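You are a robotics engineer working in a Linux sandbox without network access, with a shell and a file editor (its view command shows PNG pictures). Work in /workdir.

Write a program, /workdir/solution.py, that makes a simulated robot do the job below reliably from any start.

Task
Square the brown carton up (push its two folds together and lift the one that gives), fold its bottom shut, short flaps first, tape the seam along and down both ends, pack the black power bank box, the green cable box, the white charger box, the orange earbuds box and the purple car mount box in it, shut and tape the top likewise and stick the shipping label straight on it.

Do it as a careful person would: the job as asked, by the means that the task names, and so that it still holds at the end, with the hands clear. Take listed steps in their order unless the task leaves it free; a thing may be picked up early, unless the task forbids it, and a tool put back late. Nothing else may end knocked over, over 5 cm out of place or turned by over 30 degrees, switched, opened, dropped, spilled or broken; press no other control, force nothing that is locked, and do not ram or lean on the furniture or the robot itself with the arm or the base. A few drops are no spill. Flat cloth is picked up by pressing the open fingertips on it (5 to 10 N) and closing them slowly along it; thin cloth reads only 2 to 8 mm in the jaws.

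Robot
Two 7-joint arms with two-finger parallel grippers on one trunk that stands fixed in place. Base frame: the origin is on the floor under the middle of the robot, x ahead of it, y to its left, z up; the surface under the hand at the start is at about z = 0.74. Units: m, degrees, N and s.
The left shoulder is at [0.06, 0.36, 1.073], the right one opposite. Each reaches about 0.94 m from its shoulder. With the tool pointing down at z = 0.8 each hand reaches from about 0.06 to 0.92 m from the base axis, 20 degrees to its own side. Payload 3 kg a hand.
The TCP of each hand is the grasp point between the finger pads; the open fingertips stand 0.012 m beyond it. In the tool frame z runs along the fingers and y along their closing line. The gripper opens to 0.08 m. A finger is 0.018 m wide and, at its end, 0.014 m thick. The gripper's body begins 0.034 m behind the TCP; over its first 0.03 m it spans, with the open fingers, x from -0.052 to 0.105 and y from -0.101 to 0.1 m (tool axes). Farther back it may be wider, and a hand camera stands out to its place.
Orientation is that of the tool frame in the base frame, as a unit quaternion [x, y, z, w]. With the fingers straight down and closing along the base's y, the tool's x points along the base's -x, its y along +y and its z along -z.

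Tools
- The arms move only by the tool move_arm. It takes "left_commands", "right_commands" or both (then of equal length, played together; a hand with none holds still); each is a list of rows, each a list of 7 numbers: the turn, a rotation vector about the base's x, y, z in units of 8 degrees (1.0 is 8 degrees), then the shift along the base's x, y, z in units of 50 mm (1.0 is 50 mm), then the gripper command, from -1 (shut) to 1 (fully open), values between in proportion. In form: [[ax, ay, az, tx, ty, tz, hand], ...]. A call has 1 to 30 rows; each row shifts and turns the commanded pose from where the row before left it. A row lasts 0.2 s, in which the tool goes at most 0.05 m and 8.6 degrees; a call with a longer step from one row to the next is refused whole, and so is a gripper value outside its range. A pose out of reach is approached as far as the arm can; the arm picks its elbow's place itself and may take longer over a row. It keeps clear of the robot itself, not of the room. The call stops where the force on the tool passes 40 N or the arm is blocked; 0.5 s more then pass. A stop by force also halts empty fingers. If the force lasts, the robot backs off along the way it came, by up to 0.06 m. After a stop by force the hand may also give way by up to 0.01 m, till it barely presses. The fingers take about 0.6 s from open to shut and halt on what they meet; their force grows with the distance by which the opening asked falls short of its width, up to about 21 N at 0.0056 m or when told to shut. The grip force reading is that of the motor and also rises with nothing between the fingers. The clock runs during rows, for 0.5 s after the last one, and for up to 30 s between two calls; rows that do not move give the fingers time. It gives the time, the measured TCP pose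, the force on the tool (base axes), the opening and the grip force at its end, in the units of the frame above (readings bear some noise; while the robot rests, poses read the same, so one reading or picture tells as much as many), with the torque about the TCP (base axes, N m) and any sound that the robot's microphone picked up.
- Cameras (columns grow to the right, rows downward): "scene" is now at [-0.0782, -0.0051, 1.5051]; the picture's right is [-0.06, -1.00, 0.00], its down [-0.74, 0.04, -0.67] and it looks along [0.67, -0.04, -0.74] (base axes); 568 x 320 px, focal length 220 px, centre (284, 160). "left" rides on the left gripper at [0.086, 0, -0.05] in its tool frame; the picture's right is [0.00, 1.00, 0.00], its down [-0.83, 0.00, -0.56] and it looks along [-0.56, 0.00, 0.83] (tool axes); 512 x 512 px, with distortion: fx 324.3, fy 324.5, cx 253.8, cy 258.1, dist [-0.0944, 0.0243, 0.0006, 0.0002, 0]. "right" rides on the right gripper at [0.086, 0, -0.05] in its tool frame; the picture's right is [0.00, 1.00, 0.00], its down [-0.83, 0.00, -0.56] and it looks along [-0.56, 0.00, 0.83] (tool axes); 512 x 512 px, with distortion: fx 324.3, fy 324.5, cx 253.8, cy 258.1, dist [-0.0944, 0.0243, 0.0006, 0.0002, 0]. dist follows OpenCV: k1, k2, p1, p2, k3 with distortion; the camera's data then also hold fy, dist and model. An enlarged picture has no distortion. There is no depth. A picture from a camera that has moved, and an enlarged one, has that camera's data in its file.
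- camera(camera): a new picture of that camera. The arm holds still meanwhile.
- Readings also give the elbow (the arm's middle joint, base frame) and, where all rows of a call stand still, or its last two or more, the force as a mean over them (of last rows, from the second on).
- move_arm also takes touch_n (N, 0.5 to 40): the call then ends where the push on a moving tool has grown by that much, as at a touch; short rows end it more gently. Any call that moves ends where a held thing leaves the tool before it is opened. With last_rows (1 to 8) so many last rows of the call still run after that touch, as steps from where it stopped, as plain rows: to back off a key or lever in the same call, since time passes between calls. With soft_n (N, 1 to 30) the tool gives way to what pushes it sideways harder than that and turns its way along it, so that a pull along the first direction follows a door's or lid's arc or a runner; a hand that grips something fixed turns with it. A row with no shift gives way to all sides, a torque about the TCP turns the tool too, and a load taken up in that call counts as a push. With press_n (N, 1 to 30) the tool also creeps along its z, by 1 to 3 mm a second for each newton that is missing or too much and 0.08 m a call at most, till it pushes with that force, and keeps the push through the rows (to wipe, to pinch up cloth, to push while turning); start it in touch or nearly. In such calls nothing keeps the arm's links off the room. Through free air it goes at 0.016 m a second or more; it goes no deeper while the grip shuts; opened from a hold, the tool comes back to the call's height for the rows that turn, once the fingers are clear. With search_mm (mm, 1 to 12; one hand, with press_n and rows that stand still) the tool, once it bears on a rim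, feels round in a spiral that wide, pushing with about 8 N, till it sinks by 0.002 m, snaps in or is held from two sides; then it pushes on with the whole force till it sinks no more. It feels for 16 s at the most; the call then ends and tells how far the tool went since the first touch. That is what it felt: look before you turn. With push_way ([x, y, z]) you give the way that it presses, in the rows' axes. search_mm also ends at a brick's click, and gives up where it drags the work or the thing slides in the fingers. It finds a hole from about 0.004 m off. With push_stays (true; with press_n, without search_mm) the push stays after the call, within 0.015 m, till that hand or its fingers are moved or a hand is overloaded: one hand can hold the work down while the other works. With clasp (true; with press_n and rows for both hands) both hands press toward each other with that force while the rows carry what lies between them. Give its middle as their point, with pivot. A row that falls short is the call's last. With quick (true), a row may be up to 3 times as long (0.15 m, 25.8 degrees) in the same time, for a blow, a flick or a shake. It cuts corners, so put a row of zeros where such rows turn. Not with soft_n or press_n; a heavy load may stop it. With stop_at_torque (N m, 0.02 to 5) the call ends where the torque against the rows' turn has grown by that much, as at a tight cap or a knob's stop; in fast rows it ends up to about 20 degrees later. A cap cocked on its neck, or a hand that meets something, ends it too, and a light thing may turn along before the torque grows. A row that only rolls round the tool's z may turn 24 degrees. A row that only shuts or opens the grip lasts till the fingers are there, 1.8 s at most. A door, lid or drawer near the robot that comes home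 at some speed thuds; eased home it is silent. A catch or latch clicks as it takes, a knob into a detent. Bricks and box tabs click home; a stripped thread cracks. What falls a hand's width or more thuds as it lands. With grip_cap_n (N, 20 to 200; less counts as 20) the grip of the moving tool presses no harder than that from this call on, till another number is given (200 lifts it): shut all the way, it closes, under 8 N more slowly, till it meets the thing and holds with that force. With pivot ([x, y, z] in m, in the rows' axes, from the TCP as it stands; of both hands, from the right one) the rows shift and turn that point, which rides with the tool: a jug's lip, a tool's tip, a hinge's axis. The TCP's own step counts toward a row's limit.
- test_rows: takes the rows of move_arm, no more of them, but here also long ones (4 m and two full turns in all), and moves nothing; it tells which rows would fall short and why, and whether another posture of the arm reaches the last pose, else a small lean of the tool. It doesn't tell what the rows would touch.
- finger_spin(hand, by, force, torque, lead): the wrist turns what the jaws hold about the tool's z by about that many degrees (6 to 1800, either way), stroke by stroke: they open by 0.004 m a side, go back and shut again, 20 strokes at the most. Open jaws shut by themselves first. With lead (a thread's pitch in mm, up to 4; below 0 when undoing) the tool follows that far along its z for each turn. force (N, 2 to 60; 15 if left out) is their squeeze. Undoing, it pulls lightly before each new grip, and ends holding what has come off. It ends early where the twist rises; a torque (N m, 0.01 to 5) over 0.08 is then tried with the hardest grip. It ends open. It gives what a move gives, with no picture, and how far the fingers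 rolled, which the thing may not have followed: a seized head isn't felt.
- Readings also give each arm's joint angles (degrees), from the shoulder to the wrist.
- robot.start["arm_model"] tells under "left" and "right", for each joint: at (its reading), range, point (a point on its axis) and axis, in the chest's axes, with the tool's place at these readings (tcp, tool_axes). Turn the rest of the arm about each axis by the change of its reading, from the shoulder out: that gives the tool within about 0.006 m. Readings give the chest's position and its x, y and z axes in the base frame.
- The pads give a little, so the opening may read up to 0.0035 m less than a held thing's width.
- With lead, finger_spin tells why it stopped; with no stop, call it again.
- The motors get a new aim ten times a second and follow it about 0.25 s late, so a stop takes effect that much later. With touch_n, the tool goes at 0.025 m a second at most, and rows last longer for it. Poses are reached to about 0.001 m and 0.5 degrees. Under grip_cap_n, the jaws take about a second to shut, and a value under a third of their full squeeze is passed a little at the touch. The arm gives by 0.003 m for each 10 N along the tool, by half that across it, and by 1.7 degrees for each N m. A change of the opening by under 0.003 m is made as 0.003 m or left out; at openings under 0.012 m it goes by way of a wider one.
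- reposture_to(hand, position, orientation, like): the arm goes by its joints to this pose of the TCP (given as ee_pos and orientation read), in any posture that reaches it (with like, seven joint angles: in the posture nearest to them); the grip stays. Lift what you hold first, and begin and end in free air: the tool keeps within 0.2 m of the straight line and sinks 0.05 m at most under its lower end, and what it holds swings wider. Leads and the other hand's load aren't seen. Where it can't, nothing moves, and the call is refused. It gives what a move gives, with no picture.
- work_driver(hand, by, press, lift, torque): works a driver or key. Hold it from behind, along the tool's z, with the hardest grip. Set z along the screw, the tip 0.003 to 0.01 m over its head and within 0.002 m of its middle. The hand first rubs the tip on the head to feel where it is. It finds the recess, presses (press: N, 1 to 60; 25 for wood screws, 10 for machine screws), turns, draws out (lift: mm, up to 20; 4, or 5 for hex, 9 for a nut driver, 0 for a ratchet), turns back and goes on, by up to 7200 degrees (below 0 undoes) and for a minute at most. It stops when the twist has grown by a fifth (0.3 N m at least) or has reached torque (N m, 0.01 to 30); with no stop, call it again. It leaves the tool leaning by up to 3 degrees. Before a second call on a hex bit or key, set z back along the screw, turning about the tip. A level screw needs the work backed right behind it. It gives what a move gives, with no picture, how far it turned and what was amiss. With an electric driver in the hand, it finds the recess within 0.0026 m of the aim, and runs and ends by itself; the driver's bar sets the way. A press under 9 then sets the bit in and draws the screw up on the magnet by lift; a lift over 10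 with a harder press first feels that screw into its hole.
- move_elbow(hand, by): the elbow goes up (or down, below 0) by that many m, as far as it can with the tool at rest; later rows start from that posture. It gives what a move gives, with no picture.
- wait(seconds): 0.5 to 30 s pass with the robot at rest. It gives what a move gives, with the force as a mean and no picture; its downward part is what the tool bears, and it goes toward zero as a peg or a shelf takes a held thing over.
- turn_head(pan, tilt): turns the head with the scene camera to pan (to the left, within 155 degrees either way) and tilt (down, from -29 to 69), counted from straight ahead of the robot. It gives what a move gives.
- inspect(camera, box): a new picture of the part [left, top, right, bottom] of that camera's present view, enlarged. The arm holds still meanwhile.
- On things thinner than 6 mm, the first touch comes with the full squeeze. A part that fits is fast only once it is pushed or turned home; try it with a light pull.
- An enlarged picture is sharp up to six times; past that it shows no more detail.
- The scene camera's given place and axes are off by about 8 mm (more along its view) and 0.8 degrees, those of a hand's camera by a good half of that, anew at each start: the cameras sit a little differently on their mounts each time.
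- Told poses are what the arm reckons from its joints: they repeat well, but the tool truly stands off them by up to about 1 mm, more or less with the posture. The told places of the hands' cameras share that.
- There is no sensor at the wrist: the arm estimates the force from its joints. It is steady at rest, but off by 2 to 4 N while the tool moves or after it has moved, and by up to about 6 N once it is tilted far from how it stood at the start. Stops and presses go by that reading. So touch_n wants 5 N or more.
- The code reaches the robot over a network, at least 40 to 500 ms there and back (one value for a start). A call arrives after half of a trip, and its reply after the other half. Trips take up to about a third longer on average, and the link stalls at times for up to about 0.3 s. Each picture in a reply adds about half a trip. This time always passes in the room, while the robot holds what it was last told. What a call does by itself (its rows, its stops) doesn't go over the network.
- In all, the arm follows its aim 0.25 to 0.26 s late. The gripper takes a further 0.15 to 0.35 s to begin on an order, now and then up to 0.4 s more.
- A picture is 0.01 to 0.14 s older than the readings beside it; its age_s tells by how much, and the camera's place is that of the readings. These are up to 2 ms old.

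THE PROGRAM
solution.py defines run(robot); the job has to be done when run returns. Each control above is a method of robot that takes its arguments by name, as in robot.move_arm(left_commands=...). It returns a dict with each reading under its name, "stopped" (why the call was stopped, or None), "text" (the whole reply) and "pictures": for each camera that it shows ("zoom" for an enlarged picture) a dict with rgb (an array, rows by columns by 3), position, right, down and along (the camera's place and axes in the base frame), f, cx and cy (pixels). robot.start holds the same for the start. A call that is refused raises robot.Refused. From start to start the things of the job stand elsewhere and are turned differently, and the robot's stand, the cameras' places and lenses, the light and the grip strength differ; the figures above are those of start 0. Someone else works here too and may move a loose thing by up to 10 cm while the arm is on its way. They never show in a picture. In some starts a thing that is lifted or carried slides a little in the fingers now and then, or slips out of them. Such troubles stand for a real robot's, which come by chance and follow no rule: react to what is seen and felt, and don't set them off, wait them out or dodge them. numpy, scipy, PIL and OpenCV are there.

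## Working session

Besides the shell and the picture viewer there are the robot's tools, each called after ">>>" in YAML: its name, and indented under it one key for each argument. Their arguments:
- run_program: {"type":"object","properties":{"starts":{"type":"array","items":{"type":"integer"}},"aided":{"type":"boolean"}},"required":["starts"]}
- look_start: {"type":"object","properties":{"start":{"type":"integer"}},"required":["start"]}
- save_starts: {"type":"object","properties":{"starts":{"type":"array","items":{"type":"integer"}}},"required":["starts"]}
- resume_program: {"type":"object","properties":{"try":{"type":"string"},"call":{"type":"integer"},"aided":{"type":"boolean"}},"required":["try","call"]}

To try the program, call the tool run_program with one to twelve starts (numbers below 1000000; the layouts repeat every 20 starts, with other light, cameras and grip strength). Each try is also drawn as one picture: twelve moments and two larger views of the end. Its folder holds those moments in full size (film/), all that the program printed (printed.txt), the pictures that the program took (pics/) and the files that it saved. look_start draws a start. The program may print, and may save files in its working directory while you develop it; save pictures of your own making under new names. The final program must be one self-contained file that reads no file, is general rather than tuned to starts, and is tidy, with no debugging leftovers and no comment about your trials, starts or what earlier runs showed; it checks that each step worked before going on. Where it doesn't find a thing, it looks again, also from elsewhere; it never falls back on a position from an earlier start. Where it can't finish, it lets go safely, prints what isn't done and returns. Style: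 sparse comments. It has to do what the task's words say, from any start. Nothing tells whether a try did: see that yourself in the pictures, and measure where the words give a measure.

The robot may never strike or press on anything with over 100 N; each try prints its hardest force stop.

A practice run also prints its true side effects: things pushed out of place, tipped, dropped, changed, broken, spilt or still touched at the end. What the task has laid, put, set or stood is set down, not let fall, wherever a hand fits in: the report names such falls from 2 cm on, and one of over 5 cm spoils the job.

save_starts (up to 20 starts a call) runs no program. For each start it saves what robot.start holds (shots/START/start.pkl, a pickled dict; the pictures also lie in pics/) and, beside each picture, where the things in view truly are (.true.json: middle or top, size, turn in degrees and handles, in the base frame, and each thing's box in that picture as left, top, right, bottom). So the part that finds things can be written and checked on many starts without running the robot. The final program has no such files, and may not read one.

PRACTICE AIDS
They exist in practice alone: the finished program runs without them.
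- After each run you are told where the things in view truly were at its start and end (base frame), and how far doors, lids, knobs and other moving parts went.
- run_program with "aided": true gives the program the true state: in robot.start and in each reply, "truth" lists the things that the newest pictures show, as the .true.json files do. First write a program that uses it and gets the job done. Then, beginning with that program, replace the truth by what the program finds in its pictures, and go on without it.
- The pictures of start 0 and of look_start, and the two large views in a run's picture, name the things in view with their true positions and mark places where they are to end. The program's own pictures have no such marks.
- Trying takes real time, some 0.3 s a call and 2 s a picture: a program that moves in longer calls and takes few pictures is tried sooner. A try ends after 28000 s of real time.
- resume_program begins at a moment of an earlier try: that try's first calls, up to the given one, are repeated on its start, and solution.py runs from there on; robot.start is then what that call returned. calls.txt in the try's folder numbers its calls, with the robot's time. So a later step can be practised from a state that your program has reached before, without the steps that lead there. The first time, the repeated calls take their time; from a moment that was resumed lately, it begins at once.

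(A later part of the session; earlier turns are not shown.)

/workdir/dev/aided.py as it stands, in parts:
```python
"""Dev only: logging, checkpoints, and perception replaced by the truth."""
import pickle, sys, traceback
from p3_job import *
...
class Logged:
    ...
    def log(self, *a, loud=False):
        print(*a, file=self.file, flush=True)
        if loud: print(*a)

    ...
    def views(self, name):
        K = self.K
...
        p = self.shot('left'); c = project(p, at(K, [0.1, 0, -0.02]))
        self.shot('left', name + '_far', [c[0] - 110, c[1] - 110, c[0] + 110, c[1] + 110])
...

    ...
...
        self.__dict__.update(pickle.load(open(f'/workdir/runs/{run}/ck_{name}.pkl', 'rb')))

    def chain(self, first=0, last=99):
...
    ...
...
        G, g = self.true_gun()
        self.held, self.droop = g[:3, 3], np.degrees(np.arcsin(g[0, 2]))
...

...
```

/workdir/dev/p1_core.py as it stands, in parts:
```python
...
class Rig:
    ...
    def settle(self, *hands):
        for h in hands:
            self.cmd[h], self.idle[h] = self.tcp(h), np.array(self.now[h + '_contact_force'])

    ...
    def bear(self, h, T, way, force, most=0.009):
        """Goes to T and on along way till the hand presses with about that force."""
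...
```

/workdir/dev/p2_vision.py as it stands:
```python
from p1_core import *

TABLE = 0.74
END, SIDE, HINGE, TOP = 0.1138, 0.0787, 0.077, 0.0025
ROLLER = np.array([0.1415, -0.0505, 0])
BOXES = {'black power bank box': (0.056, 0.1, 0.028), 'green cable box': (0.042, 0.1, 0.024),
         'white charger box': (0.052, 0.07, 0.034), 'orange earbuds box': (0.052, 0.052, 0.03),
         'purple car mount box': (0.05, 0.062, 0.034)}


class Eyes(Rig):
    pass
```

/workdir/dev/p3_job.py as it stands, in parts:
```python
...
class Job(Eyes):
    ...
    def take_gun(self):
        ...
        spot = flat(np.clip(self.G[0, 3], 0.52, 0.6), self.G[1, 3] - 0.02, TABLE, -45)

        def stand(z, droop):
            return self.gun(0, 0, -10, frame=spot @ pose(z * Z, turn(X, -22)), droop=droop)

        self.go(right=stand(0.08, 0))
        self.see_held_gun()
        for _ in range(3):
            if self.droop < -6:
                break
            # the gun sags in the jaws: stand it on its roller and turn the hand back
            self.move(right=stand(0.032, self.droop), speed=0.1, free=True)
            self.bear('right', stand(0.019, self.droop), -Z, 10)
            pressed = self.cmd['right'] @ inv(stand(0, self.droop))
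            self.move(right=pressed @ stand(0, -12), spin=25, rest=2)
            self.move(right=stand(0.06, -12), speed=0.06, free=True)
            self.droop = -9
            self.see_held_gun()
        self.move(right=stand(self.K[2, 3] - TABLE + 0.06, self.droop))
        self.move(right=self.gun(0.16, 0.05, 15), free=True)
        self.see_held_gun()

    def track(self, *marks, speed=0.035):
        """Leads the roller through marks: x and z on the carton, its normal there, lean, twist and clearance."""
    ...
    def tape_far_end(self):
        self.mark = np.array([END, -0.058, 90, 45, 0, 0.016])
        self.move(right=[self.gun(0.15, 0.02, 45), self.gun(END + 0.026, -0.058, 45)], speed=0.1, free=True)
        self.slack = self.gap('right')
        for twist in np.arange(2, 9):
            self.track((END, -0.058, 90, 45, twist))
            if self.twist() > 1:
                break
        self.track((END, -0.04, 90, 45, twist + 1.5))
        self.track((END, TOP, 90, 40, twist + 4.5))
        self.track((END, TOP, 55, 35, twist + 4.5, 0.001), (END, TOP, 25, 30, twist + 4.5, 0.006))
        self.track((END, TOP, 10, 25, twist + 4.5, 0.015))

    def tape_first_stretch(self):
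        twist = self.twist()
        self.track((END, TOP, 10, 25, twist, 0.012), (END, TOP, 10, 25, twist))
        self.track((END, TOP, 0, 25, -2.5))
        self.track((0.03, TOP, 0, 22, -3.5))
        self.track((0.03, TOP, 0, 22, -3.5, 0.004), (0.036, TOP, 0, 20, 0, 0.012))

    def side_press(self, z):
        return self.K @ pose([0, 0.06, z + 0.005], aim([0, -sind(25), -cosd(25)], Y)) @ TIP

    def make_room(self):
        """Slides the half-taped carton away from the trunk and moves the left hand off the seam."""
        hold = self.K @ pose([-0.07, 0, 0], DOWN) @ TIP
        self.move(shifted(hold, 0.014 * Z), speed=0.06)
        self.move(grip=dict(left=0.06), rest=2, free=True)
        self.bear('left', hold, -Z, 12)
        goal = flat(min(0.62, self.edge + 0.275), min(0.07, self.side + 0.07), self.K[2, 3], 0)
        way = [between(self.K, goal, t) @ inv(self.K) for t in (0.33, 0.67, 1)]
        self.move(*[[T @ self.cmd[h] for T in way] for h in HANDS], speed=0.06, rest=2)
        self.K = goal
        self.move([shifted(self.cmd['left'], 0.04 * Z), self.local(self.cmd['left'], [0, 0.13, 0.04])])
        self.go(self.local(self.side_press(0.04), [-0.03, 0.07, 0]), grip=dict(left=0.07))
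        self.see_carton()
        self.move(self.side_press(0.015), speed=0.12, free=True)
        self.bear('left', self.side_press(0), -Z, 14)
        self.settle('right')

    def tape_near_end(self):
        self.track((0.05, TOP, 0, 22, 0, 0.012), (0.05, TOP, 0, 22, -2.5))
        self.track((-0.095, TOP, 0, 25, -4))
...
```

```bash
        cam = np.array(cam, float); a = unit(np.array(target) - cam)
        dn = unit(np.array(down, float) - a * (np.dot(down, a))); r = np.cross(dn, a)
        R = Rotation.from_matrix(np.array([r, dn, a]).T @ np.array([[0, 1, 0], [-.827, 0, -.562], [-.562, 0, .827]])).as_matrix()
        return pose(cam - R @ [0.086, 0, -0.05], R)

    def views(self, name):
        K = self.K
        self.peek(name + '_near', at(K, [-0.03, 0, -0.03]), 0.14)
        self.go(self.lookpose(at(K, [0.17, 0.17, 0.17]), at(K, [0.06, 0, -0.03]), -Z), over=K[2, 3] + 0.16)
        p = self.shot('left'); c = project(p, at(K, [0.1, 0, -0.02]))
        self.shot('left', name + '_far', [c[0] - 110, c[1] - 110, c[0] + 110, c[1] + 110])
        self.park('left')

    def carton(self):
        o = ''
        for n, t in self.truth.items():
            if n.startswith('brown') and t['call'] > self.calls - 3:
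                s = ''.join(w[0] for w in n.split()[2:]) if 'back' not in n else 'B' + ''.join(w[0] for w in n.split()[3:])
                o += f" {s}={t['now']:.0f}" if 'now' in t else f" [{s} {t.get('centre', t.get('top'))} y{t.get('yaw')} t{t.get('tilt')}]"
        self.log('   carton', o)

    def save(self, name):
        pickle.dump({k: v for k, v in self.__dict__.items() if k not in ('robot', 'arms', 'file')}, open(f'ck_{name}.pkl', 'wb'))
        self.log(f'== checkpoint {name} call {self.calls}')

    def load_state(self, run, name):
        self.__dict__.update(pickle.load(open(f'/workdir/runs/{run}/ck_{name}.pkl', 'rb')))

    def chain(self, first=0, last=99):
        for k, step in list(enumerate(self.steps()))[first:last + 1]:
            self.stage = k
            self.save(f's{k}')
            self.log('=====', k, step.__name__)
            try:
                step()
            except Exception as e:
                self.log(traceback.format_exc()[-700:])
                self.log('FAILED', k, step.__name__, repr(e)[:200], self.events, loud=True); return False
        self.save(f's{k + 1}')
        self.log('DONE', self.events, loud=True)
        return True


class Aided(Logged, Job):
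    noise = 0.0008
    def jitter(self, T):
        r = np.random.default_rng(self.calls).normal(size=3) * self.noise
        return T @ flat(r[0], r[1], 0, r[2] * 400)

    def record(self, tag, cams=('scene', 'left', 'right'), centre=None, half=0.17, **more):
        pics, first = [], self.calls
        for cam in cams:
            p = dict(self.peek(None, self.K[:3, 3] if centre is None else centre, half) if cam == 'scene' else self.shot(cam))
            p['cam'], p['tcp'] = cam, np.eye(4) if cam == 'scene' else self.tcp(cam)
            pics.append(p)
        state = dict(tag=tag, stage=self.stage, pics=pics, truth={n: t for n, t in self.truth.items() if t['call'] > first}, tcp={h: self.tcp(h) for h in HANDS},
                     joints={h: self.joints(h) for h in HANDS}, gap={h: self.gap(h) for h in HANDS}, **more)
        pickle.dump(state, open(f'rec_{first:03d}_{tag}.pkl', 'wb'))
        return state['truth']

    def moved(self, name, old, new, limit=0.012):
        d, a = apart(old, new)
        if d > limit or a > 6: self.event(f'{self.stage}: {name} moved {d:.3f} {a:.0f}')

    def true_box(self, name):
        t = self.truth[name]
        return flat(*t['centre'][:2], t['foot_top_z'][1], t['yaw'] + 90)

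    def survey(self):
        def view(s, x, y, z, yaw, pitch): return pose([x, s * y, z], turn(Z, -s * yaw) @ turn(Y, pitch) @ DOWN)
        self.pairs(view, (0.38, 0.45, 1.15, 0, 0), free=True); self.record('survey', HANDS)
        for c in ([0.6, 0.25, 0.76], [0.6, -0.25, 0.76], [0.85, 0.05, 0.85]):
            self.record('survey', ['scene'], np.array(c), 0.2)
        for v in [(0.58, 0.33, 1.07, 170, 15), (0.55, 0.3, 1.05, 90, 25), (0.5, 0.3, 1.05, 45, -15), (0.52, 0.3, 1.05, 0, 25), (0.38, 0.2, 1.15, 0, 0)]:
            self.go(view(1, *v), view(-1, *v)); self.record('survey', HANDS)
        t = self.truth
        self.edge = 0.28 + 0.05 * round((t['black power bank box']['centre'][0] - 0.39) / 0.05)
        self.side = 0.05 * round((t['black power bank box']['centre'][1] - 0.25) / 0.05)
        self.G = self.gun_home = flat(*t['red tape gun']['centre'], t['red tape gun']['yaw'])
        self.blank = flat(*t['brown carton']['centre'][:2], TABLE, t['brown carton']['yaw'] + 90)
        self.boxes = {n: self.true_box(n) for n in BOXES}
        self.label = flat(*t['shipping label']['centre'], t['shipping label']['yaw'] + 90)
        self.lane = np.clip(0, self.side - 0.08, self.side - 0.02)
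        self.log('edge', self.edge, 'side', self.side, loud=True)

    def see_blank(self):
        self.record('blank', centre=self.blank[:3, 3], half=0.22, guess=self.blank); t = self.truth['brown carton']
        old, self.blank = self.blank, self.jitter(flat(*t['centre'][:2], TABLE, t['yaw'] + 90))
        self.moved('blank', old, self.blank)

    def see_tube(self, guess):
        self.record('tube', centre=guess[:3, 3], guess=guess); self.carton()
        self.tube = guess
        if abs(self.truth['brown carton']['tilt'] - 68) > 10: raise Stuck('tube not open')

    def see_carton(self, cams=('scene', 'left', 'right')):
        seen = self.record('carton', cams, guess=self.K, flaps=list(self.flaps)); self.carton()
        old, z = self.K, self.K[2, 3]
        if 'brown carton inside' in seen:
            t = seen['brown carton inside']
            self.K = flat(*t['top'][:2], z, (t['yaw'] + 90) % 180 - 90)
        elif 'brown carton' in seen:
            t = seen['brown carton']; F = flat(*t['centre'][:2], z, (t['yaw'] + 90) % 180 - 90)
            self.K = F @ pose([0, -0.076 * np.sign((inv(old) @ F)[1, 3]), 0])
        for n, f in seen.items():
            if n.endswith('flap'):
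                c = at(inv(self.K), f.get('centre', f.get('top')))
                if ('bottom' in n) == (z > 0.88):
                    self.flaps[(0 if c[1] > 0 else 1) if 'back' in n or 'front' in n else (2 if c[0] < 0 else 3)] = f['now']
        self.log('   flaps', self.flaps, 'moved', np.round((inv(old) @ self.K)[:2, 3], 4), round(yaw_of(self.K) - yaw_of(old), 1))
        self.moved('carton', old, self.K, 0.02)
        self.K = self.jitter(self.K)

    def see_gun(self):
        self.record('gun', ['scene', 'right'], self.G[:3, 3], guess=self.G); t = self.truth['red tape gun']
        old, self.G = self.G, self.jitter(flat(*t['centre'], t['yaw'])); self.moved('gun', old, self.G)
        self.log('   gun', t['centre'], t['yaw'], t['tilt'])

    def see_held_gun(self):
        self.record('heldgun', ['scene', 'right'], at(self.tcp('right') @ inv(self.in_hand()), [0, 0, 0]), 0.19, held=self.held, droop=self.droop)
        G, g = self.true_gun()
        self.held, self.droop = g[:3, 3], np.degrees(np.arcsin(g[0, 2]))
        self.log('   held', np.round(self.held, 4), round(self.droop, 1))

    def see_box(self, name):
        self.record('box', ['left'], name=name, guess=self.boxes[name])
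        old, self.boxes[name] = self.boxes[name], self.jitter(self.true_box(name)); self.moved(name, old, self.boxes[name])

    def see_held_box(self, name):
        self.record('heldbox', ['left'], name=name)
        self.log('   in hand', np.round(at(inv(self.tcp('left')), self.truth[name]['centre']), 3), self.truth[name]['tilt'])

    def see_packed(self, name):
        self.see_carton(('scene', 'left')); t = self.truth[name]
        self.log('   packed', name, np.round(at(inv(self.K), t['centre']) + 0.095 * Z, 3).tolist(), round(t['yaw'] - yaw_of(self.K)), t['tilt'])

    def see_label(self):
        self.record('label', ['scene', 'right'], self.label[:3, 3], 0.12, guess=self.label); t = self.truth['shipping label']
        old, self.label = self.label, self.jitter(flat(*t['centre'], t['yaw'] + 90)); self.moved('label', old, self.label)

    def see_held_label(self, S):
        self.record('heldlabel', ['scene', 'left'], half=0.12, S=S); t = self.truth['shipping label']
        off = inv(S) @ flat(*t['centre'], t['yaw'] + 90); self.log('   label off', np.round(off[:3, 3], 3), yaw_of(off), t['tilt'])
        return flat(*off[:2, 3], 0, yaw_of(off))

    def see_stuck_label(self, S):
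        self.record('stucklabel', ['scene', 'left'], half=0.12, S=S); t = self.truth['shipping label']
        self.log('   label', np.round(at(inv(self.K), t['centre']), 3), round(t['yaw'] + 90 - yaw_of(self.K), 1), t['tilt'], loud=True)
E
cat > solution.py <<'E'
import sys; sys.path.insert(0,'/workdir/dev')
from aided import *
def run(robot):
    b = Aided(robot); b.spy = True
    if b.chain(0, 11): b.views('v')
E
python -c "
import sys; sys.path.insert(0,'dev'); import aided"
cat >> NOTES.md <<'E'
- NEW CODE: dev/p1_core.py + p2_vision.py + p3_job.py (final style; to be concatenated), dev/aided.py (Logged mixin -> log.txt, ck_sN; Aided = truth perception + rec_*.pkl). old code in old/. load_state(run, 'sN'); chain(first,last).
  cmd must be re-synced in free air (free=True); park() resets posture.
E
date
```

```text
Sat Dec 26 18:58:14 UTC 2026
```

>>> run_program:
  starts: [38,35,23,29]
  aided: true

```text
start 38: the program ran to its end; ended at 304 s after 187 calls; force stops 0; side effects: none; picture: runs/088_start38/film.png
truly, at the start (base frame, m): brown carton middle [0.698, 0.043, 0.742], turned -81.0 degrees; black power bank box middle [0.592, 0.25, 0.762], turned -90.0 degrees; brown carton inside top [0.654, 0.036, 0.818], turned -81.0 degrees; green cable box middle [0.674, 0.362, 0.76], turned -90.0 degrees; white charger box middle [0.71, 0.253, 0.765], turned -88.0 degrees; orange earbuds box middle [0.789, 0.366, 0.763], turned -88.0 degrees; purple car mount box middle [0.807, 0.256, 0.765], turned -86.0 degrees; shipping label middle [0.674, -0.495, 0.815], turned -90.0 degrees; brown carton back bottom flap middle [0.635, -0.119, 0.751], turned to 0.0 degrees (shut 90.0, open 0.0); brown carton back wall middle [0.723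, -0.104, 0.751], turned to 178.0 degrees (shut 90.0, open 0.0); red tape gun middle [0.691, -0.31, 0.769], turned 8.0 degrees; brown carton back top flap middle [0.81, -0.09, 0.751], turned to 0.0 degrees (shut 90.0, open 0.0); brown carton front bottom flap middle [0.611, 0.029, 0.742], turned to 0.0 degrees (shut 90.0, open 0.0); brown carton left bottom flap middle [0.609, 0.064, 0.748], turned to 0.0 degrees (shut 90.0, open 0.0); brown carton left wall middle [0.693, 0.078, 0.748], turned to 2.0 degrees (shut 90.0, open 0.0); picking mat middle [0.69, 0.308, 0.744], turned -88.0 degrees
truly, at the end (base frame, m): brown carton middle [0.547, 0.147, 0.866], turned -177.0 degrees; black power bank box middle [0.592, 0.25, 0.762], turned -90.0 degrees; brown carton inside top [0.551, 0.071, 0.911], turned -177.0 degrees; green cable box middle [0.674, 0.362, 0.76], turned -90.0 degrees; white charger box middle [0.71, 0.253, 0.765], turned -88.0 degrees; orange earbuds box middle [0.789, 0.366, 0.763], turned -88.0 degrees; purple car mount box middle [0.807, 0.256, 0.765], turned -86.0 degrees; shipping label middle [0.674, -0.495, 0.815], turned -90.0 degrees; brown carton front bottom flap middle [0.549, 0.109, 0.917], turned to 90.1 degrees (shut 90.0, open 0.0); brown carton right bottom flap middle [0.476, 0.066, 0.913], turned to 89.8 degrees (shut 90.0, open 0.0); brown carton right wall middle [0.438, 0.064, 0.866], turned to 88.8 degrees (shut 90.0, open 0.0); brown carton left bottom flap middle [0.623, 0.075, 0.913], turned to 89.8 degrees (shut 90.0, open 0.0); brown carton back bottom flap middle [0.55, 0.032, 0.917], turned to 90.1 degrees (shut 90.0, open 0.0); brown carton front top flap middle [0.547, 0.147, 0.778], turned to 0.8 degrees (shut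 90.0, open 0.0)
truly, parts that move: brown carton back bottom flap turns from 90 (shut) to 0 (open) degrees: 0 at the start, 0 to 90.3 on the way, 90.1 at the end; brown carton back wall turns from 90 (shut) to 0 (open) degrees: 178 at the start, 45 to 178 on the way, 91.2 at the end; brown carton back top flap turns from 90 (shut) to 0 (open) degrees: 0 at the start, -2.6 to 0 on the way, -1.7 at the end; brown carton front bottom flap turns from 90 (shut) to 0 (open) degrees: 0 at the start, 0 to 90.3 on the way, 90.1 at the end; brown carton left bottom flap turns from 90 (shut) to 0 (open) degrees: 0 at the start, 0 to 111.2 on the way, 89.8 at the end; brown carton left wall turns from 90 (shut) to 0 (open) degrees: 2 at the start, 2 to 135 on the way, 88.8 at the end; brown carton right bottom flap turns from 90 (shut) to 0 (open) degrees: -0 at the start, -0 to 122.3 on the way, 89.8 at the end; brown carton right wall turns from 90 (shut) to 0 (open) degrees: 2 at the start, 2 to 135 on the way, 88.8 at the end
edge 0.48000000000000004 side 0.0
DONE ['9: carton moved 0.071 3']

start 35: the program ran to its end; ended at 169 s after 104 calls; force stops 0; side effects: order carton back bottom is still touched; order carton front bottom is still touched; tape gun is still touched; picture: runs/088_start35/film.png
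truly, at the start (base frame, m): brown carton middle [0.595, 0.192, 0.742], turned -89.0 degrees; black power bank box middle [0.535, 0.4, 0.762], turned -92.0 degrees; brown carton inside top [0.55, 0.191, 0.818], turned -89.0 degrees; green cable box middle [0.62, 0.51, 0.76], turned -92.0 degrees; white charger box middle [0.653, 0.4, 0.765], turned -90.0 degrees; orange earbuds box middle [0.735, 0.51, 0.763], turned -90.0 degrees; purple car mount box middle [0.75, 0.4, 0.765], turned -88.0 degrees; shipping label middle [0.624, -0.345, 0.815], turned -90.0 degrees; red tape gun middle [0.633, -0.176, 0.769], turned 8.0 degrees; brown carton back top flap middle [0.686, 0.043, 0.751], turned to 0.0 degrees (shut 90.0, open 0.0); brown carton back wall middle [0.597, 0.042, 0.751], turned to 178.0 degrees (shut 90.0, open 0.0); picking mat middle [0.635, 0.455, 0.744], turned -90.0 degrees; brown carton back bottom flap middle [0.509, 0.04, 0.751], turned to 0.0 degrees (shut 90.0, open 0.0); brown carton front top flap middle [0.684, 0.193, 0.742], turned to 0.0 degrees (shut 90.0, open 0.0); brown carton left bottom flap middle [0.509, 0.226, 0.748], turned to 0.0 degrees (shut 90.0, open 0.0); brown carton left wall middle [0.594, 0.227, 0.748], turned to 2.0 degrees (shut 90.0, open 0.0)
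truly, at the end (base frame, m): brown carton middle [0.58, 0.148, 0.866], turned 169.0 degrees; black power bank box middle [0.535, 0.4, 0.762], turned -92.0 degrees; brown carton inside top [0.566, 0.073, 0.911], turned 169.0 degrees; green cable box middle [0.62, 0.51, 0.76], turned -92.0 degrees; white charger box middle [0.653, 0.4, 0.765], turned -90.0 degrees; orange earbuds box middle [0.735, 0.51, 0.763], turned -90.0 degrees; purple car mount box middle [0.75, 0.4, 0.765], turned -88.0 degrees; shipping label middle [0.624, -0.345, 0.815], turned -90.0 degrees; brown carton right bottom flap middle [0.491, 0.086, 0.913], turned to 90.0 degrees (shut 90.0, open 0.0); red tape gun middle [0.656, -0.177, 0.889], turned -114.0 degrees; brown carton back bottom flap middle [0.554, 0.036, 0.917], turned to 90.3 degrees (shut 90.0, open 0.0); brown carton right wall middle [0.454, 0.094, 0.866], turned to 88.3 degrees (shut 90.0, open 0.0); brown carton front bottom flap middle [0.573, 0.111, 0.917], turned to 90.3 degrees (shut 90.0, open 0.0); brown carton back wall middle [0.547, -0.002, 0.866], turned to 91.7 degrees (shut 90.0, open 0.0); brown carton left bottom flap middle [0.636, 0.06, 0.913], turned to 90.0 degrees (shut 90.0, open 0.0); brown carton right top flap middle [0.454, 0.094, 0.781], turned to 0.0 degrees (shut 90.0, open 0.0)
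truly, parts that move: brown carton back top flap turns from 90 (shut) to 0 (open) degrees: 0 at the start, -2.6 to 0.2 on the way, -0.9 at the end; brown carton back wall turns from 90 (shut) to 0 (open) degrees: 178 at the start, 45 to 178 on the way, 91.7 at the end; brown carton back bottom flap turns from 90 (shut) to 0 (open) degrees: 0 at the start, 0 to 90.3 on the way, 90.3 at the end; brown carton front top flap turns from 90 (shut) to 0 (open) degrees: 0 at the start, 0 to 0.7 on the way, 0.7 at the end; brown carton left bottom flap turns from 90 (shut) to 0 (open) degrees: 0 at the start, 0 to 111.9 on the way, 90 at the end; brown carton left wall turns from 90 (shut) to 0 (open) degrees: 2 at the start, 2 to 135 on the way, 88.3 at the end; brown carton left top flap turns from 90 (shut) to 0 (open) degrees: 0 at the start, 0 to 0 on the way, 0 at the end; brown carton front bottom flap turns from 90 (shut) to 0 (open) degrees: 0 at the start, 0 to 90.3 on the way, 90.3 at the end
edge 0.43000000000000005 side 0.15000000000000002
FAILED 6 take_gun Stuck('the right hand finds nothing to press on') []

start 23: the program ran to its end; ended at 214 s after 133 calls; force stops 0; side effects: order carton right is still touched; picture: runs/088_start23/film.png
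truly, at the start (base frame, m): brown carton middle [0.609, -0.03, 0.742], turned -91.0 degrees; black power bank box middle [0.485, 0.193, 0.762], turned -90.0 degrees; brown carton inside top [0.565, -0.03, 0.818], turned -91.0 degrees; green cable box middle [0.566, 0.306, 0.76], turned -90.0 degrees; white charger box middle [0.603, 0.197, 0.765], turned -88.0 degrees; orange earbuds box middle [0.681, 0.31, 0.763], turned -88.0 degrees; purple car mount box middle [0.7, 0.2, 0.765], turned -86.0 degrees; shipping label middle [0.598, -0.551, 0.815], turned -96.0 degrees; picking mat middle [0.583, 0.251, 0.744], turned -88.0 degrees; brown carton back wall middle [0.607, -0.18, 0.751], turned to 178.0 degrees (shut 90.0, open 0.0); red tape gun middle [0.596, -0.371, 0.769], turned 13.0 degrees; brown carton back top flap middle [0.696, -0.181, 0.751], turned to 0.0 degrees (shut 90.0, open 0.0); brown carton back bottom flap middle [0.519, -0.179, 0.751], turned to 0.0 degrees (shut 90.0, open 0.0); brown carton front top flap middle [0.698, -0.031, 0.742], turned to 0.0 degrees (shut 90.0, open 0.0); brown carton left wall middle [0.61, 0.005, 0.748], turned to 2.0 degrees (shut 90.0, open 0.0); brown carton left top flap middle [0.695, 0.004, 0.748], turned to 0.0 degrees (shut 90.0, open 0.0)
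truly, at the end (base frame, m): brown carton middle [0.259, 0.082, 0.8], turned -177.0 degrees; black power bank box middle [0.485, 0.193, 0.762], turned -90.0 degrees; brown carton inside top [0.23, 0.005, 0.834], turned -177.0 degrees; green cable box middle [0.566, 0.306, 0.76], turned -90.0 degrees; white charger box middle [0.603, 0.197, 0.765], turned -88.0 degrees; orange earbuds box middle [0.681, 0.31, 0.763], turned -88.0 degrees; purple car mount box middle [0.7, 0.2, 0.765], turned -86.0 degrees; shipping label middle [0.598, -0.551, 0.815], turned -96.0 degrees; brown carton left wall middle [0.34, 0.009, 0.878], turned to 88.4 degrees (shut 90.0, open 0.0); brown carton left top flap middle [0.399, 0.01, 0.817], turned to 0.6 degrees (shut 90.0, open 0.0); brown carton left bottom flap middle [0.28, 0.009, 0.885], turned to 89.7 degrees (shut 90.0, open 0.0); brown carton back wall middle [0.261, -0.071, 0.8], turned to 91.6 degrees (shut 90.0, open 0.0); brown carton back bottom flap middle [0.224, -0.034, 0.836], turned to 89.9 degrees (shut 90.0, open 0.0); brown carton front bottom flap middle [0.225, 0.044, 0.837], turned to 89.9 degrees (shut 90.0, open 0.0); red tape gun middle [0.708, -0.117, 0.796], turned 170.0 degrees; brown carton right bottom flap middle [0.175, 0.002, 0.783], turned to 89.7 degrees (shut 90.0, open 0.0)
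truly, parts that move: brown carton back wall turns from 90 (shut) to 0 (open) degrees: 178 at the start, 45 to 178 on the way, 91.6 at the end; brown carton back top flap turns from 90 (shut) to 0 (open) degrees: 0 at the start, -3.6 to 0 on the way, -0.7 at the end; brown carton back bottom flap turns from 90 (shut) to 0 (open) degrees: 0 at the start, 0 to 90.3 on the way, 89.9 at the end; brown carton front top flap turns from 90 (shut) to 0 (open) degrees: 0 at the start, 0 to 0.9 on the way, 0.9 at the end; brown carton left wall turns from 90 (shut) to 0 (open) degrees: 2 at the start, 2 to 135 on the way, 88.4 at the end; brown carton left top flap turns from 90 (shut) to 0 (open) degrees: 0 at the start, 0 to 0.6 on the way, 0.6 at the end; brown carton right wall turns from 90 (shut) to 0 (open) degrees: 2 at the start, 2 to 135 on the way, 87.4 at the end; brown carton right bottom flap turns from 90 (shut) to 0 (open) degrees: -0 at the start, -0 to 126.5 on the way, 89.7 at the end
edge 0.38 side -0.05
FAILED 9 make_room Stuck('stopped in row 2 (right hand): the held thing left the tool; the commanded pose is now the measured one') []

start 29: the program ran to its end; ended at 202 s after 126 calls; force stops 1, the hardest at 41 N; side effects: order carton back bottom is still touched; order carton front bottom is still touched; tape gun is still touched; picture: runs/088_start29/film.png
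truly, at the start (base frame, m): brown carton middle [0.553, 0.175, 0.742], turned -111.0 degrees; black power bank box middle [0.484, 0.394, 0.762], turned -89.0 degrees; brown carton inside top [0.511, 0.191, 0.818], turned -111.0 degrees; green cable box middle [0.564, 0.508, 0.76], turned -89.0 degrees; white charger box middle [0.602, 0.399, 0.765], turned -87.0 degrees; orange earbuds box middle [0.679, 0.513, 0.763], turned -87.0 degrees; purple car mount box middle [0.699, 0.404, 0.765], turned -85.0 degrees; shipping label middle [0.557, -0.355, 0.815], turned -83.0 degrees; picking mat middle [0.581, 0.453, 0.744], turned -87.0 degrees; brown carton left bottom flap middle [0.486, 0.238, 0.748], turned to 0.0 degrees (shut 90.0, open 0.0); brown carton back top flap middle [0.583, 0.003, 0.751], turned to 0.0 degrees (shut 90.0, open 0.0); brown carton back wall middle [0.5, 0.035, 0.751], turned to 178.0 degrees (shut 90.0, open 0.0); brown carton front bottom flap middle [0.47, 0.206, 0.742], turned to 0.0 degrees (shut 90.0, open 0.0); red tape gun middle [0.568, -0.194, 0.769], turned 5.0 degrees; brown carton left wall middle [0.565, 0.208, 0.748], turned to 2.0 degrees (shut 90.0, open 0.0); brown carton back bottom flap middle [0.416, 0.066, 0.751], turned to 0.0 degrees (shut 90.0, open 0.0)
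truly, at the end (base frame, m): brown carton middle [0.516, 0.155, 0.866], turned 171.0 degrees; black power bank box middle [0.484, 0.394, 0.762], turned -89.0 degrees; brown carton inside top [0.504, 0.079, 0.911], turned 171.0 degrees; green cable box middle [0.564, 0.508, 0.76], turned -89.0 degrees; white charger box middle [0.602, 0.399, 0.765], turned -87.0 degrees; orange earbuds box middle [0.679, 0.513, 0.763], turned -87.0 degrees; purple car mount box middle [0.699, 0.404, 0.765], turned -85.0 degrees; shipping label middle [0.557, -0.355, 0.815], turned -83.0 degrees; brown carton right bottom flap middle [0.429, 0.09, 0.913], turned to 89.9 degrees (shut 90.0, open 0.0); red tape gun middle [0.689, 0.042, 1.055], turned 162.0 degrees; brown carton back bottom flap middle [0.493, 0.041, 0.917], turned to 90.2 degrees (shut 90.0, open 0.0); brown carton front bottom flap middle [0.51, 0.117, 0.917], turned to 90.2 degrees (shut 90.0, open 0.0); brown carton right wall middle [0.391, 0.097, 0.866], turned to 88.3 degrees (shut 90.0, open 0.0); brown carton back wall middle [0.487, 0.004, 0.866], turned to 91.7 degrees (shut 90.0, open 0.0); brown carton left bottom flap middle [0.574, 0.069, 0.913], turned to 89.9 degrees (shut 90.0, open 0.0); brown carton right top flap middle [0.391, 0.097, 0.782], turned to 0.0 degrees (shut 90.0, open 0.0)
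truly, parts that move: brown carton left bottom flap turns from 90 (shut) to 0 (open) degrees: 0 at the start, 0 to 113.4 on the way, 89.9 at the end; brown carton back top flap turns from 90 (shut) to 0 (open) degrees: 0 at the start, -3.8 to 0.3 on the way, -2 at the end; brown carton back wall turns from 90 (shut) to 0 (open) degrees: 178 at the start, 45 to 178 on the way, 91.7 at the end; brown carton front bottom flap turns from 90 (shut) to 0 (open) degrees: 0 at the start, 0 to 90.3 on the way, 90.2 at the end; brown carton left wall turns from 90 (shut) to 0 (open) degrees: 2 at the start, 2 to 135 on the way, 88.2 at the end; brown carton back bottom flap turns from 90 (shut) to 0 (open) degrees: 0 at the start, 0 to 90.3 on the way, 90.2 at the end; brown carton left top flap turns from 90 (shut) to 0 (open) degrees: 0 at the start, 0 to 0 on the way, 0 at the end; brown carton front top flap turns from 90 (shut) to 0 (open) degrees: 0 at the start, 0 to 0.1 on the way, -0 at the end
edge 0.38 side 0.15000000000000002
FAILED 8 tape_first_stretch Stuck('stopped in row 10 (right hand): the force on the tool passed its limit at 41 N (the readings are from after the stop); the commanded pose is now the measured one') []
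```

```bash
cd /workdir/runs; cat > ../dev/lg <<'E'
#!/bin/bash
# lg run first last [grep]
sed -n "/^===== $2 /,/^===== $(( $3 + 1 )) /p" /workdir/runs/$1/log.txt | grep -v '^== check' | grep -E "${4:-.}" | cut -c1-${W:-230}
E
chmod +x ../dev/lg; ../dev/lg 088_start38 6 10 | grep -v '^#.*tape_'; 
```

```text
===== 6 take_gun
#85 t142 park:223 | r [0.42,-0.38,1.13] e[-1,-1,0] 0d F[-1.5,-7.0,-0.1] g0.0 q[-47,-45,35,143,25,78,-26] 
#86 repose right [-12, -36, 8, 144, 5, 72, -8] [-13, -36, 8, 144, 5, 72, -8] None
#87 t149 take_gun:178 | r [0.66,-0.331,0.875] e[0,0,0] 0d F[-1.0,0.5,0.9] g55.0 q[-8,29,14,108,-21,55,12] 
   gun [0.691, -0.31, 0.769] 8.0 0
#90 t151 take_gun:180 | r [0.661,-0.331,0.775] e[0,0,0] 0d F[0.5,-1.1,-0.2] g55.0 
#91 t154 take_gun:181 | r [0.661,-0.331,0.776] e[0,0,1] 1d F[0.2,0.6,2.3] g24.4 
#92 t157 take_gun:182 | r [0.66,-0.332,0.875] e[0,0,0] 0d F[-1.3,-0.3,-6.0] g22.0 
#93 t158 take_gun:185 | r [0.661,-0.331,1.015] e[1,0,0] 0d F[-0.1,-0.9,-5.1] g22.0 
#94 t164 take_gun:191 | r [0.646,-0.288,0.986] e[1,1,-1] 0d F[-1.7,1.6,-5.7] g22.0 q[-28,9,28,133,111,43,27] 
   held [-0.033  -0.0169  0.006 ] -1.7
#97 t166 take_gun:197 | r [0.645,-0.289,0.939] e[0,0,0] 1d F[0.8,-0.5,0.1] g22.0 q[-32,16,31,132,114,44,18] 
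#98 t168 bear:233 | r [0.645,-0.289,0.926] e[0,0,0] 0d F[-0.3,-1.5,0.0] g22.0 
#99 t169 bear:239 | r [0.645,-0.289,0.923] e[0,0,0] 0d F[0.7,-2.0,2.1] g22.0 
#100 t170 bear:239 | r [0.646,-0.289,0.923] e[1,0,3] 0d F[1.6,-1.2,8.2] g22.0 
#101 t172 take_gun:200 | r [0.646,-0.289,0.922] e[0,0,1] 1d F[0.6,-0.2,8.0] g22.0 
#102 t173 take_gun:201 | r [0.645,-0.289,0.967] e[0,0,0] 1d F[1.7,-1.0,0.5] g22.0 q[-35,16,31,134,115,56,16] 
   held [-0.0337 -0.0167  0.0057] -14.2
#105 t175 take_gun:204 | r [0.646,-0.289,1.145] e[0,0,0] 0d F[-3.0,-0.4,-3.0] g22.0 
#106 t178 take_gun:205 | r [0.85,-0.072,1.128] e[0,0,0] 0d F[0.6,2.0,-5.1] g22.0 q[-12,53,36,68,91,61,70] 
   held [-0.0327 -0.0167  0.0061] -13.7
===== 7 tape_far_end
      mark [0.1138, -0.058, 90.0, 45.0, 2.0, 0.0] M-0.55 tw0.0   true [0.1246, -0.0022, -0.0562] tw0.6 dr-14.6 u-0.0329
      mark [0.1138, -0.058, 90.0, 45.0, 3.0, 0.0] M-0.62 tw0.0   true [0.1243, -0.002, -0.055] tw0.9 dr-14.1 u-0.0335
      mark [0.1138, -0.058, 90.0, 45.0, 4.0, 0.0] M-0.84 tw0.6   true [0.1243, -0.0023, -0.055] tw1.7 dr-14.0 u-0.0335
      mark [0.1138, -0.058, 90.0, 45.0, 5.0, 0.0] M-0.78 tw1.3   true [0.1237, -0.0008, -0.0537] tw2.4 dr-13.5 u-0.0338
      mark [0.1138, -0.04, 90.0, 45.0, 6.5, 0.0] M-1.07 tw1.9 rip  true [0.1223, -0.0013, -0.0358] tw3.0 dr-13.3 u-0.0346
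      mark [0.1138, 0.0025, 90.0, 40.0, 9.5, 0.0] M-0.45 tw2.6 rip  true [0.1119, 0.0039, 0.0157] tw3.5 dr-11.8 u-0.0349
      mark [0.1138, 0.0025, 25.0, 30.0, 9.5, 0.006] M-0.33 tw0.0   true [0.1017, 0.0053, 0.0332] tw1.2 dr-11.9 u-0.0350
      mark [0.1138, 0.0025, 10.0, 25.0, 9.5, 0.015] M-0.21 tw0.0   true [0.0979, 0.0057, 0.0415] tw1.1 dr-11.8 u-0.0357
===== 8 tape_first_stretch
      mark [0.1138, 0.0025, 10.0, 25.0, 0.0, 0.0] M-0.41 tw0.0   true [0.1162, 0.0033, 0.0093] tw0.7 dr-12.4 u-0.0358
      mark [0.1138, 0.0025, 0.0, 25.0, -2.5, 0.0] M-0.29 tw0.0   true [0.1207, 0.0055, 0.0049] tw0.3 dr-11.9 u-0.0355
      mark [0.03, 0.0025, 0.0, 22.0, -3.5, 0.0] M-1.25 tw10.3 rip  true [0.086, 0.0156, 0.0082] tw10.3 dr-8.3 u-0.0354
      mark [0.036, 0.0025, 0.0, 20.0, 0.0, 0.012] M-1.31 tw12.9   true [0.0823, 0.0196, 0.0099] tw12.2 dr-6.5 u-0.0361
===== 9 make_room
#134 t210 make_room:249 | l [0.55,-0.002,0.941] e[1,1,-2] 0d F[1.0,0.4,0.4] g20.0 
#135 t211 make_room:250 | l [0.55,-0.002,0.941] e[1,1,-2] 0d F[1.0,0.6,0.4] g60.0 q[19,20,19,113,-9,48,30] 
#136 t213 bear:233 | l [0.55,-0.003,0.931] e[0,0,2] 0d F[-0.4,-1.7,3.8] g60.0 
#137 t214 bear:239 | l [0.549,-0.003,0.931] e[0,-1,5] 0d F[-0.4,-0.9,8.6] g60.0 
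#138 t215 bear:239 | l [0.549,-0.003,0.931] e[0,-1,6] 0d F[-0.5,-1.7,10.6] g60.0 
#139 t219 make_room:254 | l [0.55,0.068,0.93] e[0,-3,5] 1d F[-0.5,-4.9,11.2] g60.2 | r [0.748,0.063,1.094] e[1,-1,0] 0d F[0.1,3.0,-1.8] g22.0 
#140 t220 make_room:256 | l [0.55,0.2,0.965] e[0,1,0] 0d F[0.2,-1.7,0.5] g60.0 
#141 t226 make_room:257 | l [0.59,0.205,0.973] e[0,0,0] 0d F[0.3,-2.4,0.8] g70.0 q[-3,7,14,128,33,45,-102] 
   carton  [ [0.546, 0.147, 0.866] y-177.0 t90] [i [0.549, 0.071, 0.911] y-177.0 tNone] Bbf=90 Bw=91 fbf=90 lbf=90 lw=89 rbf=90 rw=89 ftf=0
   flaps [89.9, 90.0, 89.7, 89.7] moved [-0.071  0.001] 3.0
   !! 9: carton moved 0.071 3
#145 t228 make_room:259 | l [0.545,0.136,0.948] e[-1,1,0] 1d F[0.3,0.6,-1.6] g70.0 q[2,6,19,135,38,36,-97] 
#146 t229 bear:233 | l [0.546,0.135,0.934] e[0,0,1] 0d F[-1.1,-0.2,0.7] g70.0 
#147 t230 bear:239 | l [0.546,0.135,0.933] e[0,0,3] 0d F[-3.3,-0.5,8.5] g70.0 
#148 t232 bear:239 | l [0.546,0.135,0.933] e[0,0,5] 0d F[-4.0,-0.4,11.1] g70.0 
#149 t233 bear:239 | l [0.546,0.135,0.933] e[0,0,6] 0d F[-4.7,-0.4,13.2] g70.0 
===== 10 tape_near_end
      mark [0.05, 0.0025, 0.0, 22.0, -2.5, 0.0] M0.65 tw1.9   true [0.0483, 0.0202, 0.0136] tw-1.9 dr-7.4 u-0.0382
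      mark [-0.095, 0.0025, 0.0, 25.0, -4.0, 0.0] M0.54 tw3.9 snap, rip  true [-0.098, 0.0156, 0.0139] tw-3.8 dr-8.4 u-0.0362
      mark [-0.1138, 0.0025, -90.0, -8.0, -6.3, 0.0] M0.76 tw5.2   true [-0.126, 0.0158, -0.0013] tw-5.5 dr-8.0 u-0.0360
      mark [-0.1138, -0.012, -90.0, -38.0, -7.7, 0.0] M0.86 tw7.7   true [-0.1252, 0.0189, -0.0163] tw-6.8 dr-7.2 u-0.0366
      mark [-0.1138, -0.032, -90.0, -66.0, -9.7, 0.0] M0.81 tw9.0   true [-0.124, 0.0204, -0.0354] tw-8.1 dr-7.0 u-0.0379
      mark [-0.1138, -0.06, -90.0, -62.0, -12.0, 0.0] M0.86 tw11.0   true [-0.124, 0.0186, -0.0615] tw-9.6 dr-7.0 u-0.0365
      mark [-0.1138, -0.06, -90.0, -52.0, -12.0, 0.0] M0.73 tw11.6   true [-0.1253, 0.0212, -0.064] tw-10.7 dr-6.4 u-0.0366
      mark [-0.1138, -0.06, -90.0, -47.0, -12.0, 0.0] M0.98 tw11.6   true [-0.1243, 0.0221, -0.0636] tw-10.4 dr-6.3 u-0.0369
      mark [-0.1138, -0.06, -90.0, -43.0, -12.0, 0.0] M0.91 tw11.6 snap  true [-0.1245, 0.0199, -0.0642] tw-10.3 dr-6.7 u-0.0371
===== 11 return_gun
```

```bash
cd /workdir/runs; ../dev/lg 088_start35 6 6 | head -24; ../dev/lg 088_start29 7 8 | head -30;
```

```text
===== 6 take_gun
#85 t134 park:223 | r [0.419,-0.38,1.13] e[-1,0,0] 0d F[1.5,0.4,-0.3] g0.0 q[-133,48,141,142,-29,80,24] 
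#86 repose right [-12, -36, 8, 144, 5, 72, -8] [-12, -36, 8, 144, 5, 72, -8] None
#87 t144 take_gun:178 | r [0.602,-0.196,0.873] e[0,1,-2] 0d F[0.5,-1.6,0.4] g54.7 q[-2,26,22,114,-21,55,26] 
   gun [0.633, -0.176, 0.769] 8.0 0
#90 t146 take_gun:180 | r [0.602,-0.197,0.775] e[0,0,0] 0d F[0.3,0.4,0.0] g54.7 
#91 t149 take_gun:181 | r [0.602,-0.197,0.778] e[0,1,3] 0d F[-1.4,0.4,2.5] g24.1 
#92 t152 take_gun:182 | r [0.602,-0.198,0.876] e[0,0,1] 1d F[0.5,-0.1,-5.6] g21.9 
#93 t153 take_gun:185 | r [0.602,-0.198,1.016] e[0,-1,0] 0d F[0.3,0.0,-5.4] g21.9 
#94 t159 take_gun:191 | r [0.646,-0.154,0.986] e[0,1,-1] 0d F[0.4,-1.7,-4.0] g21.9 q[-24,14,41,127,129,30,17] 
   held [-0.0333 -0.0179  0.0069] 9.8
#97 t161 take_gun:197 | r [0.644,-0.155,0.939] e[0,0,0] 0d F[-1.5,1.3,1.5] g21.9 q[-21,21,41,123,130,17,12] 
#98 t162 bear:233 | r [0.644,-0.156,0.927] e[0,-1,0] 0d F[-0.3,-0.4,0.7] g21.9 
#99 t163 bear:239 | r [0.644,-0.155,0.924] e[1,0,1] 0d F[-0.1,-0.2,0.4] g21.9 
#100 t164 bear:239 | r [0.645,-0.154,0.924] e[1,1,3] 0d F[0.1,-0.1,7.5] g21.9 
#101 t166 bear:239 | r [0.644,-0.155,0.922] e[0,0,3] 1d F[1.1,0.1,7.3] g21.9 
#102 t167 bear:239 | r [0.644,-0.155,0.922] e[0,0,3] 1d F[1.1,-0.1,7.9] g21.9 
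#103 t168 bear:239 | r [0.644,-0.155,0.92] e[0,0,2] 1d F[1.1,-0.1,5.8] g21.9 
#104 t169 bear:239 | r [0.644,-0.155,0.919] e[0,0,2] 1d F[1.0,0.1,6.8] g21.9 
Traceback (most recent call last):
  File "/workdir/dev/aided.py", line 125, in chain
    step()
    ~~~~^^
  File "/workdir/dev/p3_job.py", line 198, in take_gun
===== 7 tape_far_end
#109 t183 tape_far_end:225 | r [0.795,0.019,0.96] e[0,0,1] 0d F[0.8,0.7,-3.1] g22.0 q[-5,60,34,78,104,55,77] 
#110 t184 tape_far_end:228 | r [0.781,0.021,0.96] e[2,-1,0] 1d F[5.3,-1.7,1.2] g22.0 
      mark [0.1138, -0.058, 90.0, 45.0, 2.0, 0.0] M-0.54 tw0.0   true [0.1251, -0.0006, -0.0562] tw0.6 dr-14.5 u-0.0344
#112 t186 tape_far_end:228 | r [0.781,0.021,0.96] e[2,-1,0] 1d F[5.5,-1.6,1.9] g22.4 
      mark [0.1138, -0.058, 90.0, 45.0, 3.0, 0.0] M-0.54 tw1.3   true [0.1252, -0.002, -0.0564] tw1.5 dr-14.9 u-0.0343
#114 t187 tape_far_end:231 | r [0.781,0.02,0.977] e[2,-2,0] 1d F[3.4,-2.3,-0.2] g22.7 rip
      mark [0.1138, -0.04, 90.0, 45.0, 4.5, 0.0] M-0.48 tw2.3 rip  true [0.1251, -0.0006, -0.0392] tw2.8 dr-14.4 u-0.0348
#116 t190 tape_far_end:232 | r [0.769,0.024,1.032] e[-1,0,-1] 0d F[-0.3,-1.7,2.1] g22.7 rip, rip
      mark [0.1138, 0.0025, 90.0, 40.0, 7.5, 0.0] M0.0 tw2.3 rip, rip  true [0.1141, 0.0013, 0.0117] tw3.1 dr-14.2 u-0.0360
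#118 t194 tape_far_end:233 | r [0.745,0.028,1.069] e[0,0,0] 0d F[-1.0,-0.9,0.4] g22.0 
      mark [0.1138, 0.0025, 25.0, 30.0, 7.5, 0.006] M-0.06 tw0.0   true [0.1072, 0.0014, 0.0285] tw1.7 dr-14.2 u-0.0356
#120 t196 tape_far_end:234 | r [0.73,0.031,1.089] e[-1,0,0] 0d F[0.6,0.5,0.3] g22.0 
      mark [0.1138, 0.0025, 10.0, 25.0, 7.5, 0.015] M-0.07 tw0.0   true [0.0997, 0.0013, 0.0398] tw0.6 dr-14.1 u-0.0360
===== 8 tape_first_stretch
#122 t198 tape_first_stretch:238 | r [0.728,0.031,1.074] e[0,0,0] 0d F[1.2,-0.2,3.5] g22.0 
      mark [0.1138, 0.0025, 10.0, 25.0, 0.0, 0.0] M-0.05 tw0.0   true [0.1163, 0.002, 0.0098] tw0.8 dr-14.3 u-0.0359
#124 t199 tape_first_stretch:239 | r [0.727,0.031,1.075] e[0,0,0] 1d F[-0.2,-0.2,2.8] g22.0 
      mark [0.1138, 0.0025, 0.0, 25.0, -2.5, 0.0] M0.03 tw0.0   true [0.122, 0.0032, 0.0054] tw0.9 dr-13.9 u-0.0362
   extra {'stopped': 'stopped in row 10 (right hand): the force on the tool passed its limit at 41 N (the readings are from after the stop); the commanded pose is now the m'}
#126 t202 tape_first_stretch:240 | r [0.682,0.035,1.095] e[45,-12,15] 4d F[-1.0,-1.1,3.2] g22.0 q[-14,34,41,104,112,61,47] 
track((0.03, TOP, 0, 22, -3.5))
    ~~~~~~~~~~^^^^^^^^^^^^^^^^^^^^^^^^^^
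  File "/workdir/dev/aided.py", line 60, in track
    heard = super().track(*marks, **kw)
  File "/workdir/dev/p3_job.py", line 217, in track
    self.move(right=way, speed=speed, spin=26, rest=2)
    ~~~~~~~~~^^^^^^^^^^^^^^^^^^^^^^^^^^^^^^^^^^^^^^^^^
  File "/workdir/dev/aided.py", line 47, in move
    super().move(left, right, **kw)
```

```bash
cd /workdir; python - <<'E'
import re
p='dev/p3_job.py'; s=open(p).read()
a=s.index("        self.track((END, -0.04, 90, 45, twist + 1.5))"); b=s.index("    def side_press")
s=s[:a]+'''        self.track((END, -0.04, 90, 45, twist + 1.5))
        self.track((END, TOP, 90, 40, twist + 4))
        self.track((END, TOP, 90, 35, twist + 4, 0.002), (END, TOP, 30, 25, 2, 0.012), (END - 0.007, TOP, 0, 25, 0, 0.014))

    def tape_first_stretch(self):
        self.settle('right')
        self.see_held_gun()
        twist = self.twist()
        self.track((END - 0.007, TOP, 0, 25, twist, 0.012), (END - 0.007, TOP, 0, 25, twist, -0.002))
        self.track((END - 0.025, TOP, 0, 25, -2, -0.001))
        self.track((0.03, TOP, 0, 22, -3.5))
        self.track((0.03, TOP, 0, 22, -3.5, 0.004), (0.036, TOP, 0, 20, 0, 0.012))

'''+s[b:]
s=s.replace("self.bear('right', stand(0.019, self.droop), -Z, 10)","self.bear('right', stand(0.018, self.droop), -Z, 8)")
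s=s.replace("pressed @ stand(0, -12)","pressed @ stand(0, -8)").replace("stand(0.06, -12)","stand(0.06, -8)").replace("if self.droop < -6:","if self.droop < -5:")
s=s.replace("        self.settle('right')\n\n    def tape_near_end","        self.settle('right')\n        self.see_held_gun()\n\n    def tape_near_end")
open(p,'w').write(s)
p='dev/aided.py'; s=open(p).read()
s=s.replace("import pickle, sys, traceback","import pickle, sys, traceback, time")
s=s.replace("self.log('=====', k, step.__name__)","self.log('=====', k, step.__name__, time.strftime('%H:%M:%S'))")
s=s.replace("self.log(traceback.format_exc()[-700:])","self.log('' if isinstance(e, Stuck) else traceback.format_exc()[-700:])")
open(p,'w').write(s)
E
cat > solution.py <<'E'
import sys; sys.path.insert(0,'/workdir/dev')
from aided import *
def run(robot):
    b = Aided(robot); b.load_state('088_start29','s7'); b.spy = True
    if b.chain(7, 11): b.views('v')
E
grep "checkpoint s7" runs/088_start29/log.txt runs/088_start38/log.txt runs/088_start23/log.txt
(for i in $(seq 1 40); do sleep 10; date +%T; top -bn1 | sed -n '3p;8,11p' | cut -c1-90; done > tmp/top.txt 2>&1 &)
```

```text
runs/088_start29/log.txt:== checkpoint s7 call 108
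runs/088_start38/log.txt:== checkpoint s7 call 108
runs/088_start23/log.txt:== checkpoint s7 call 107
```

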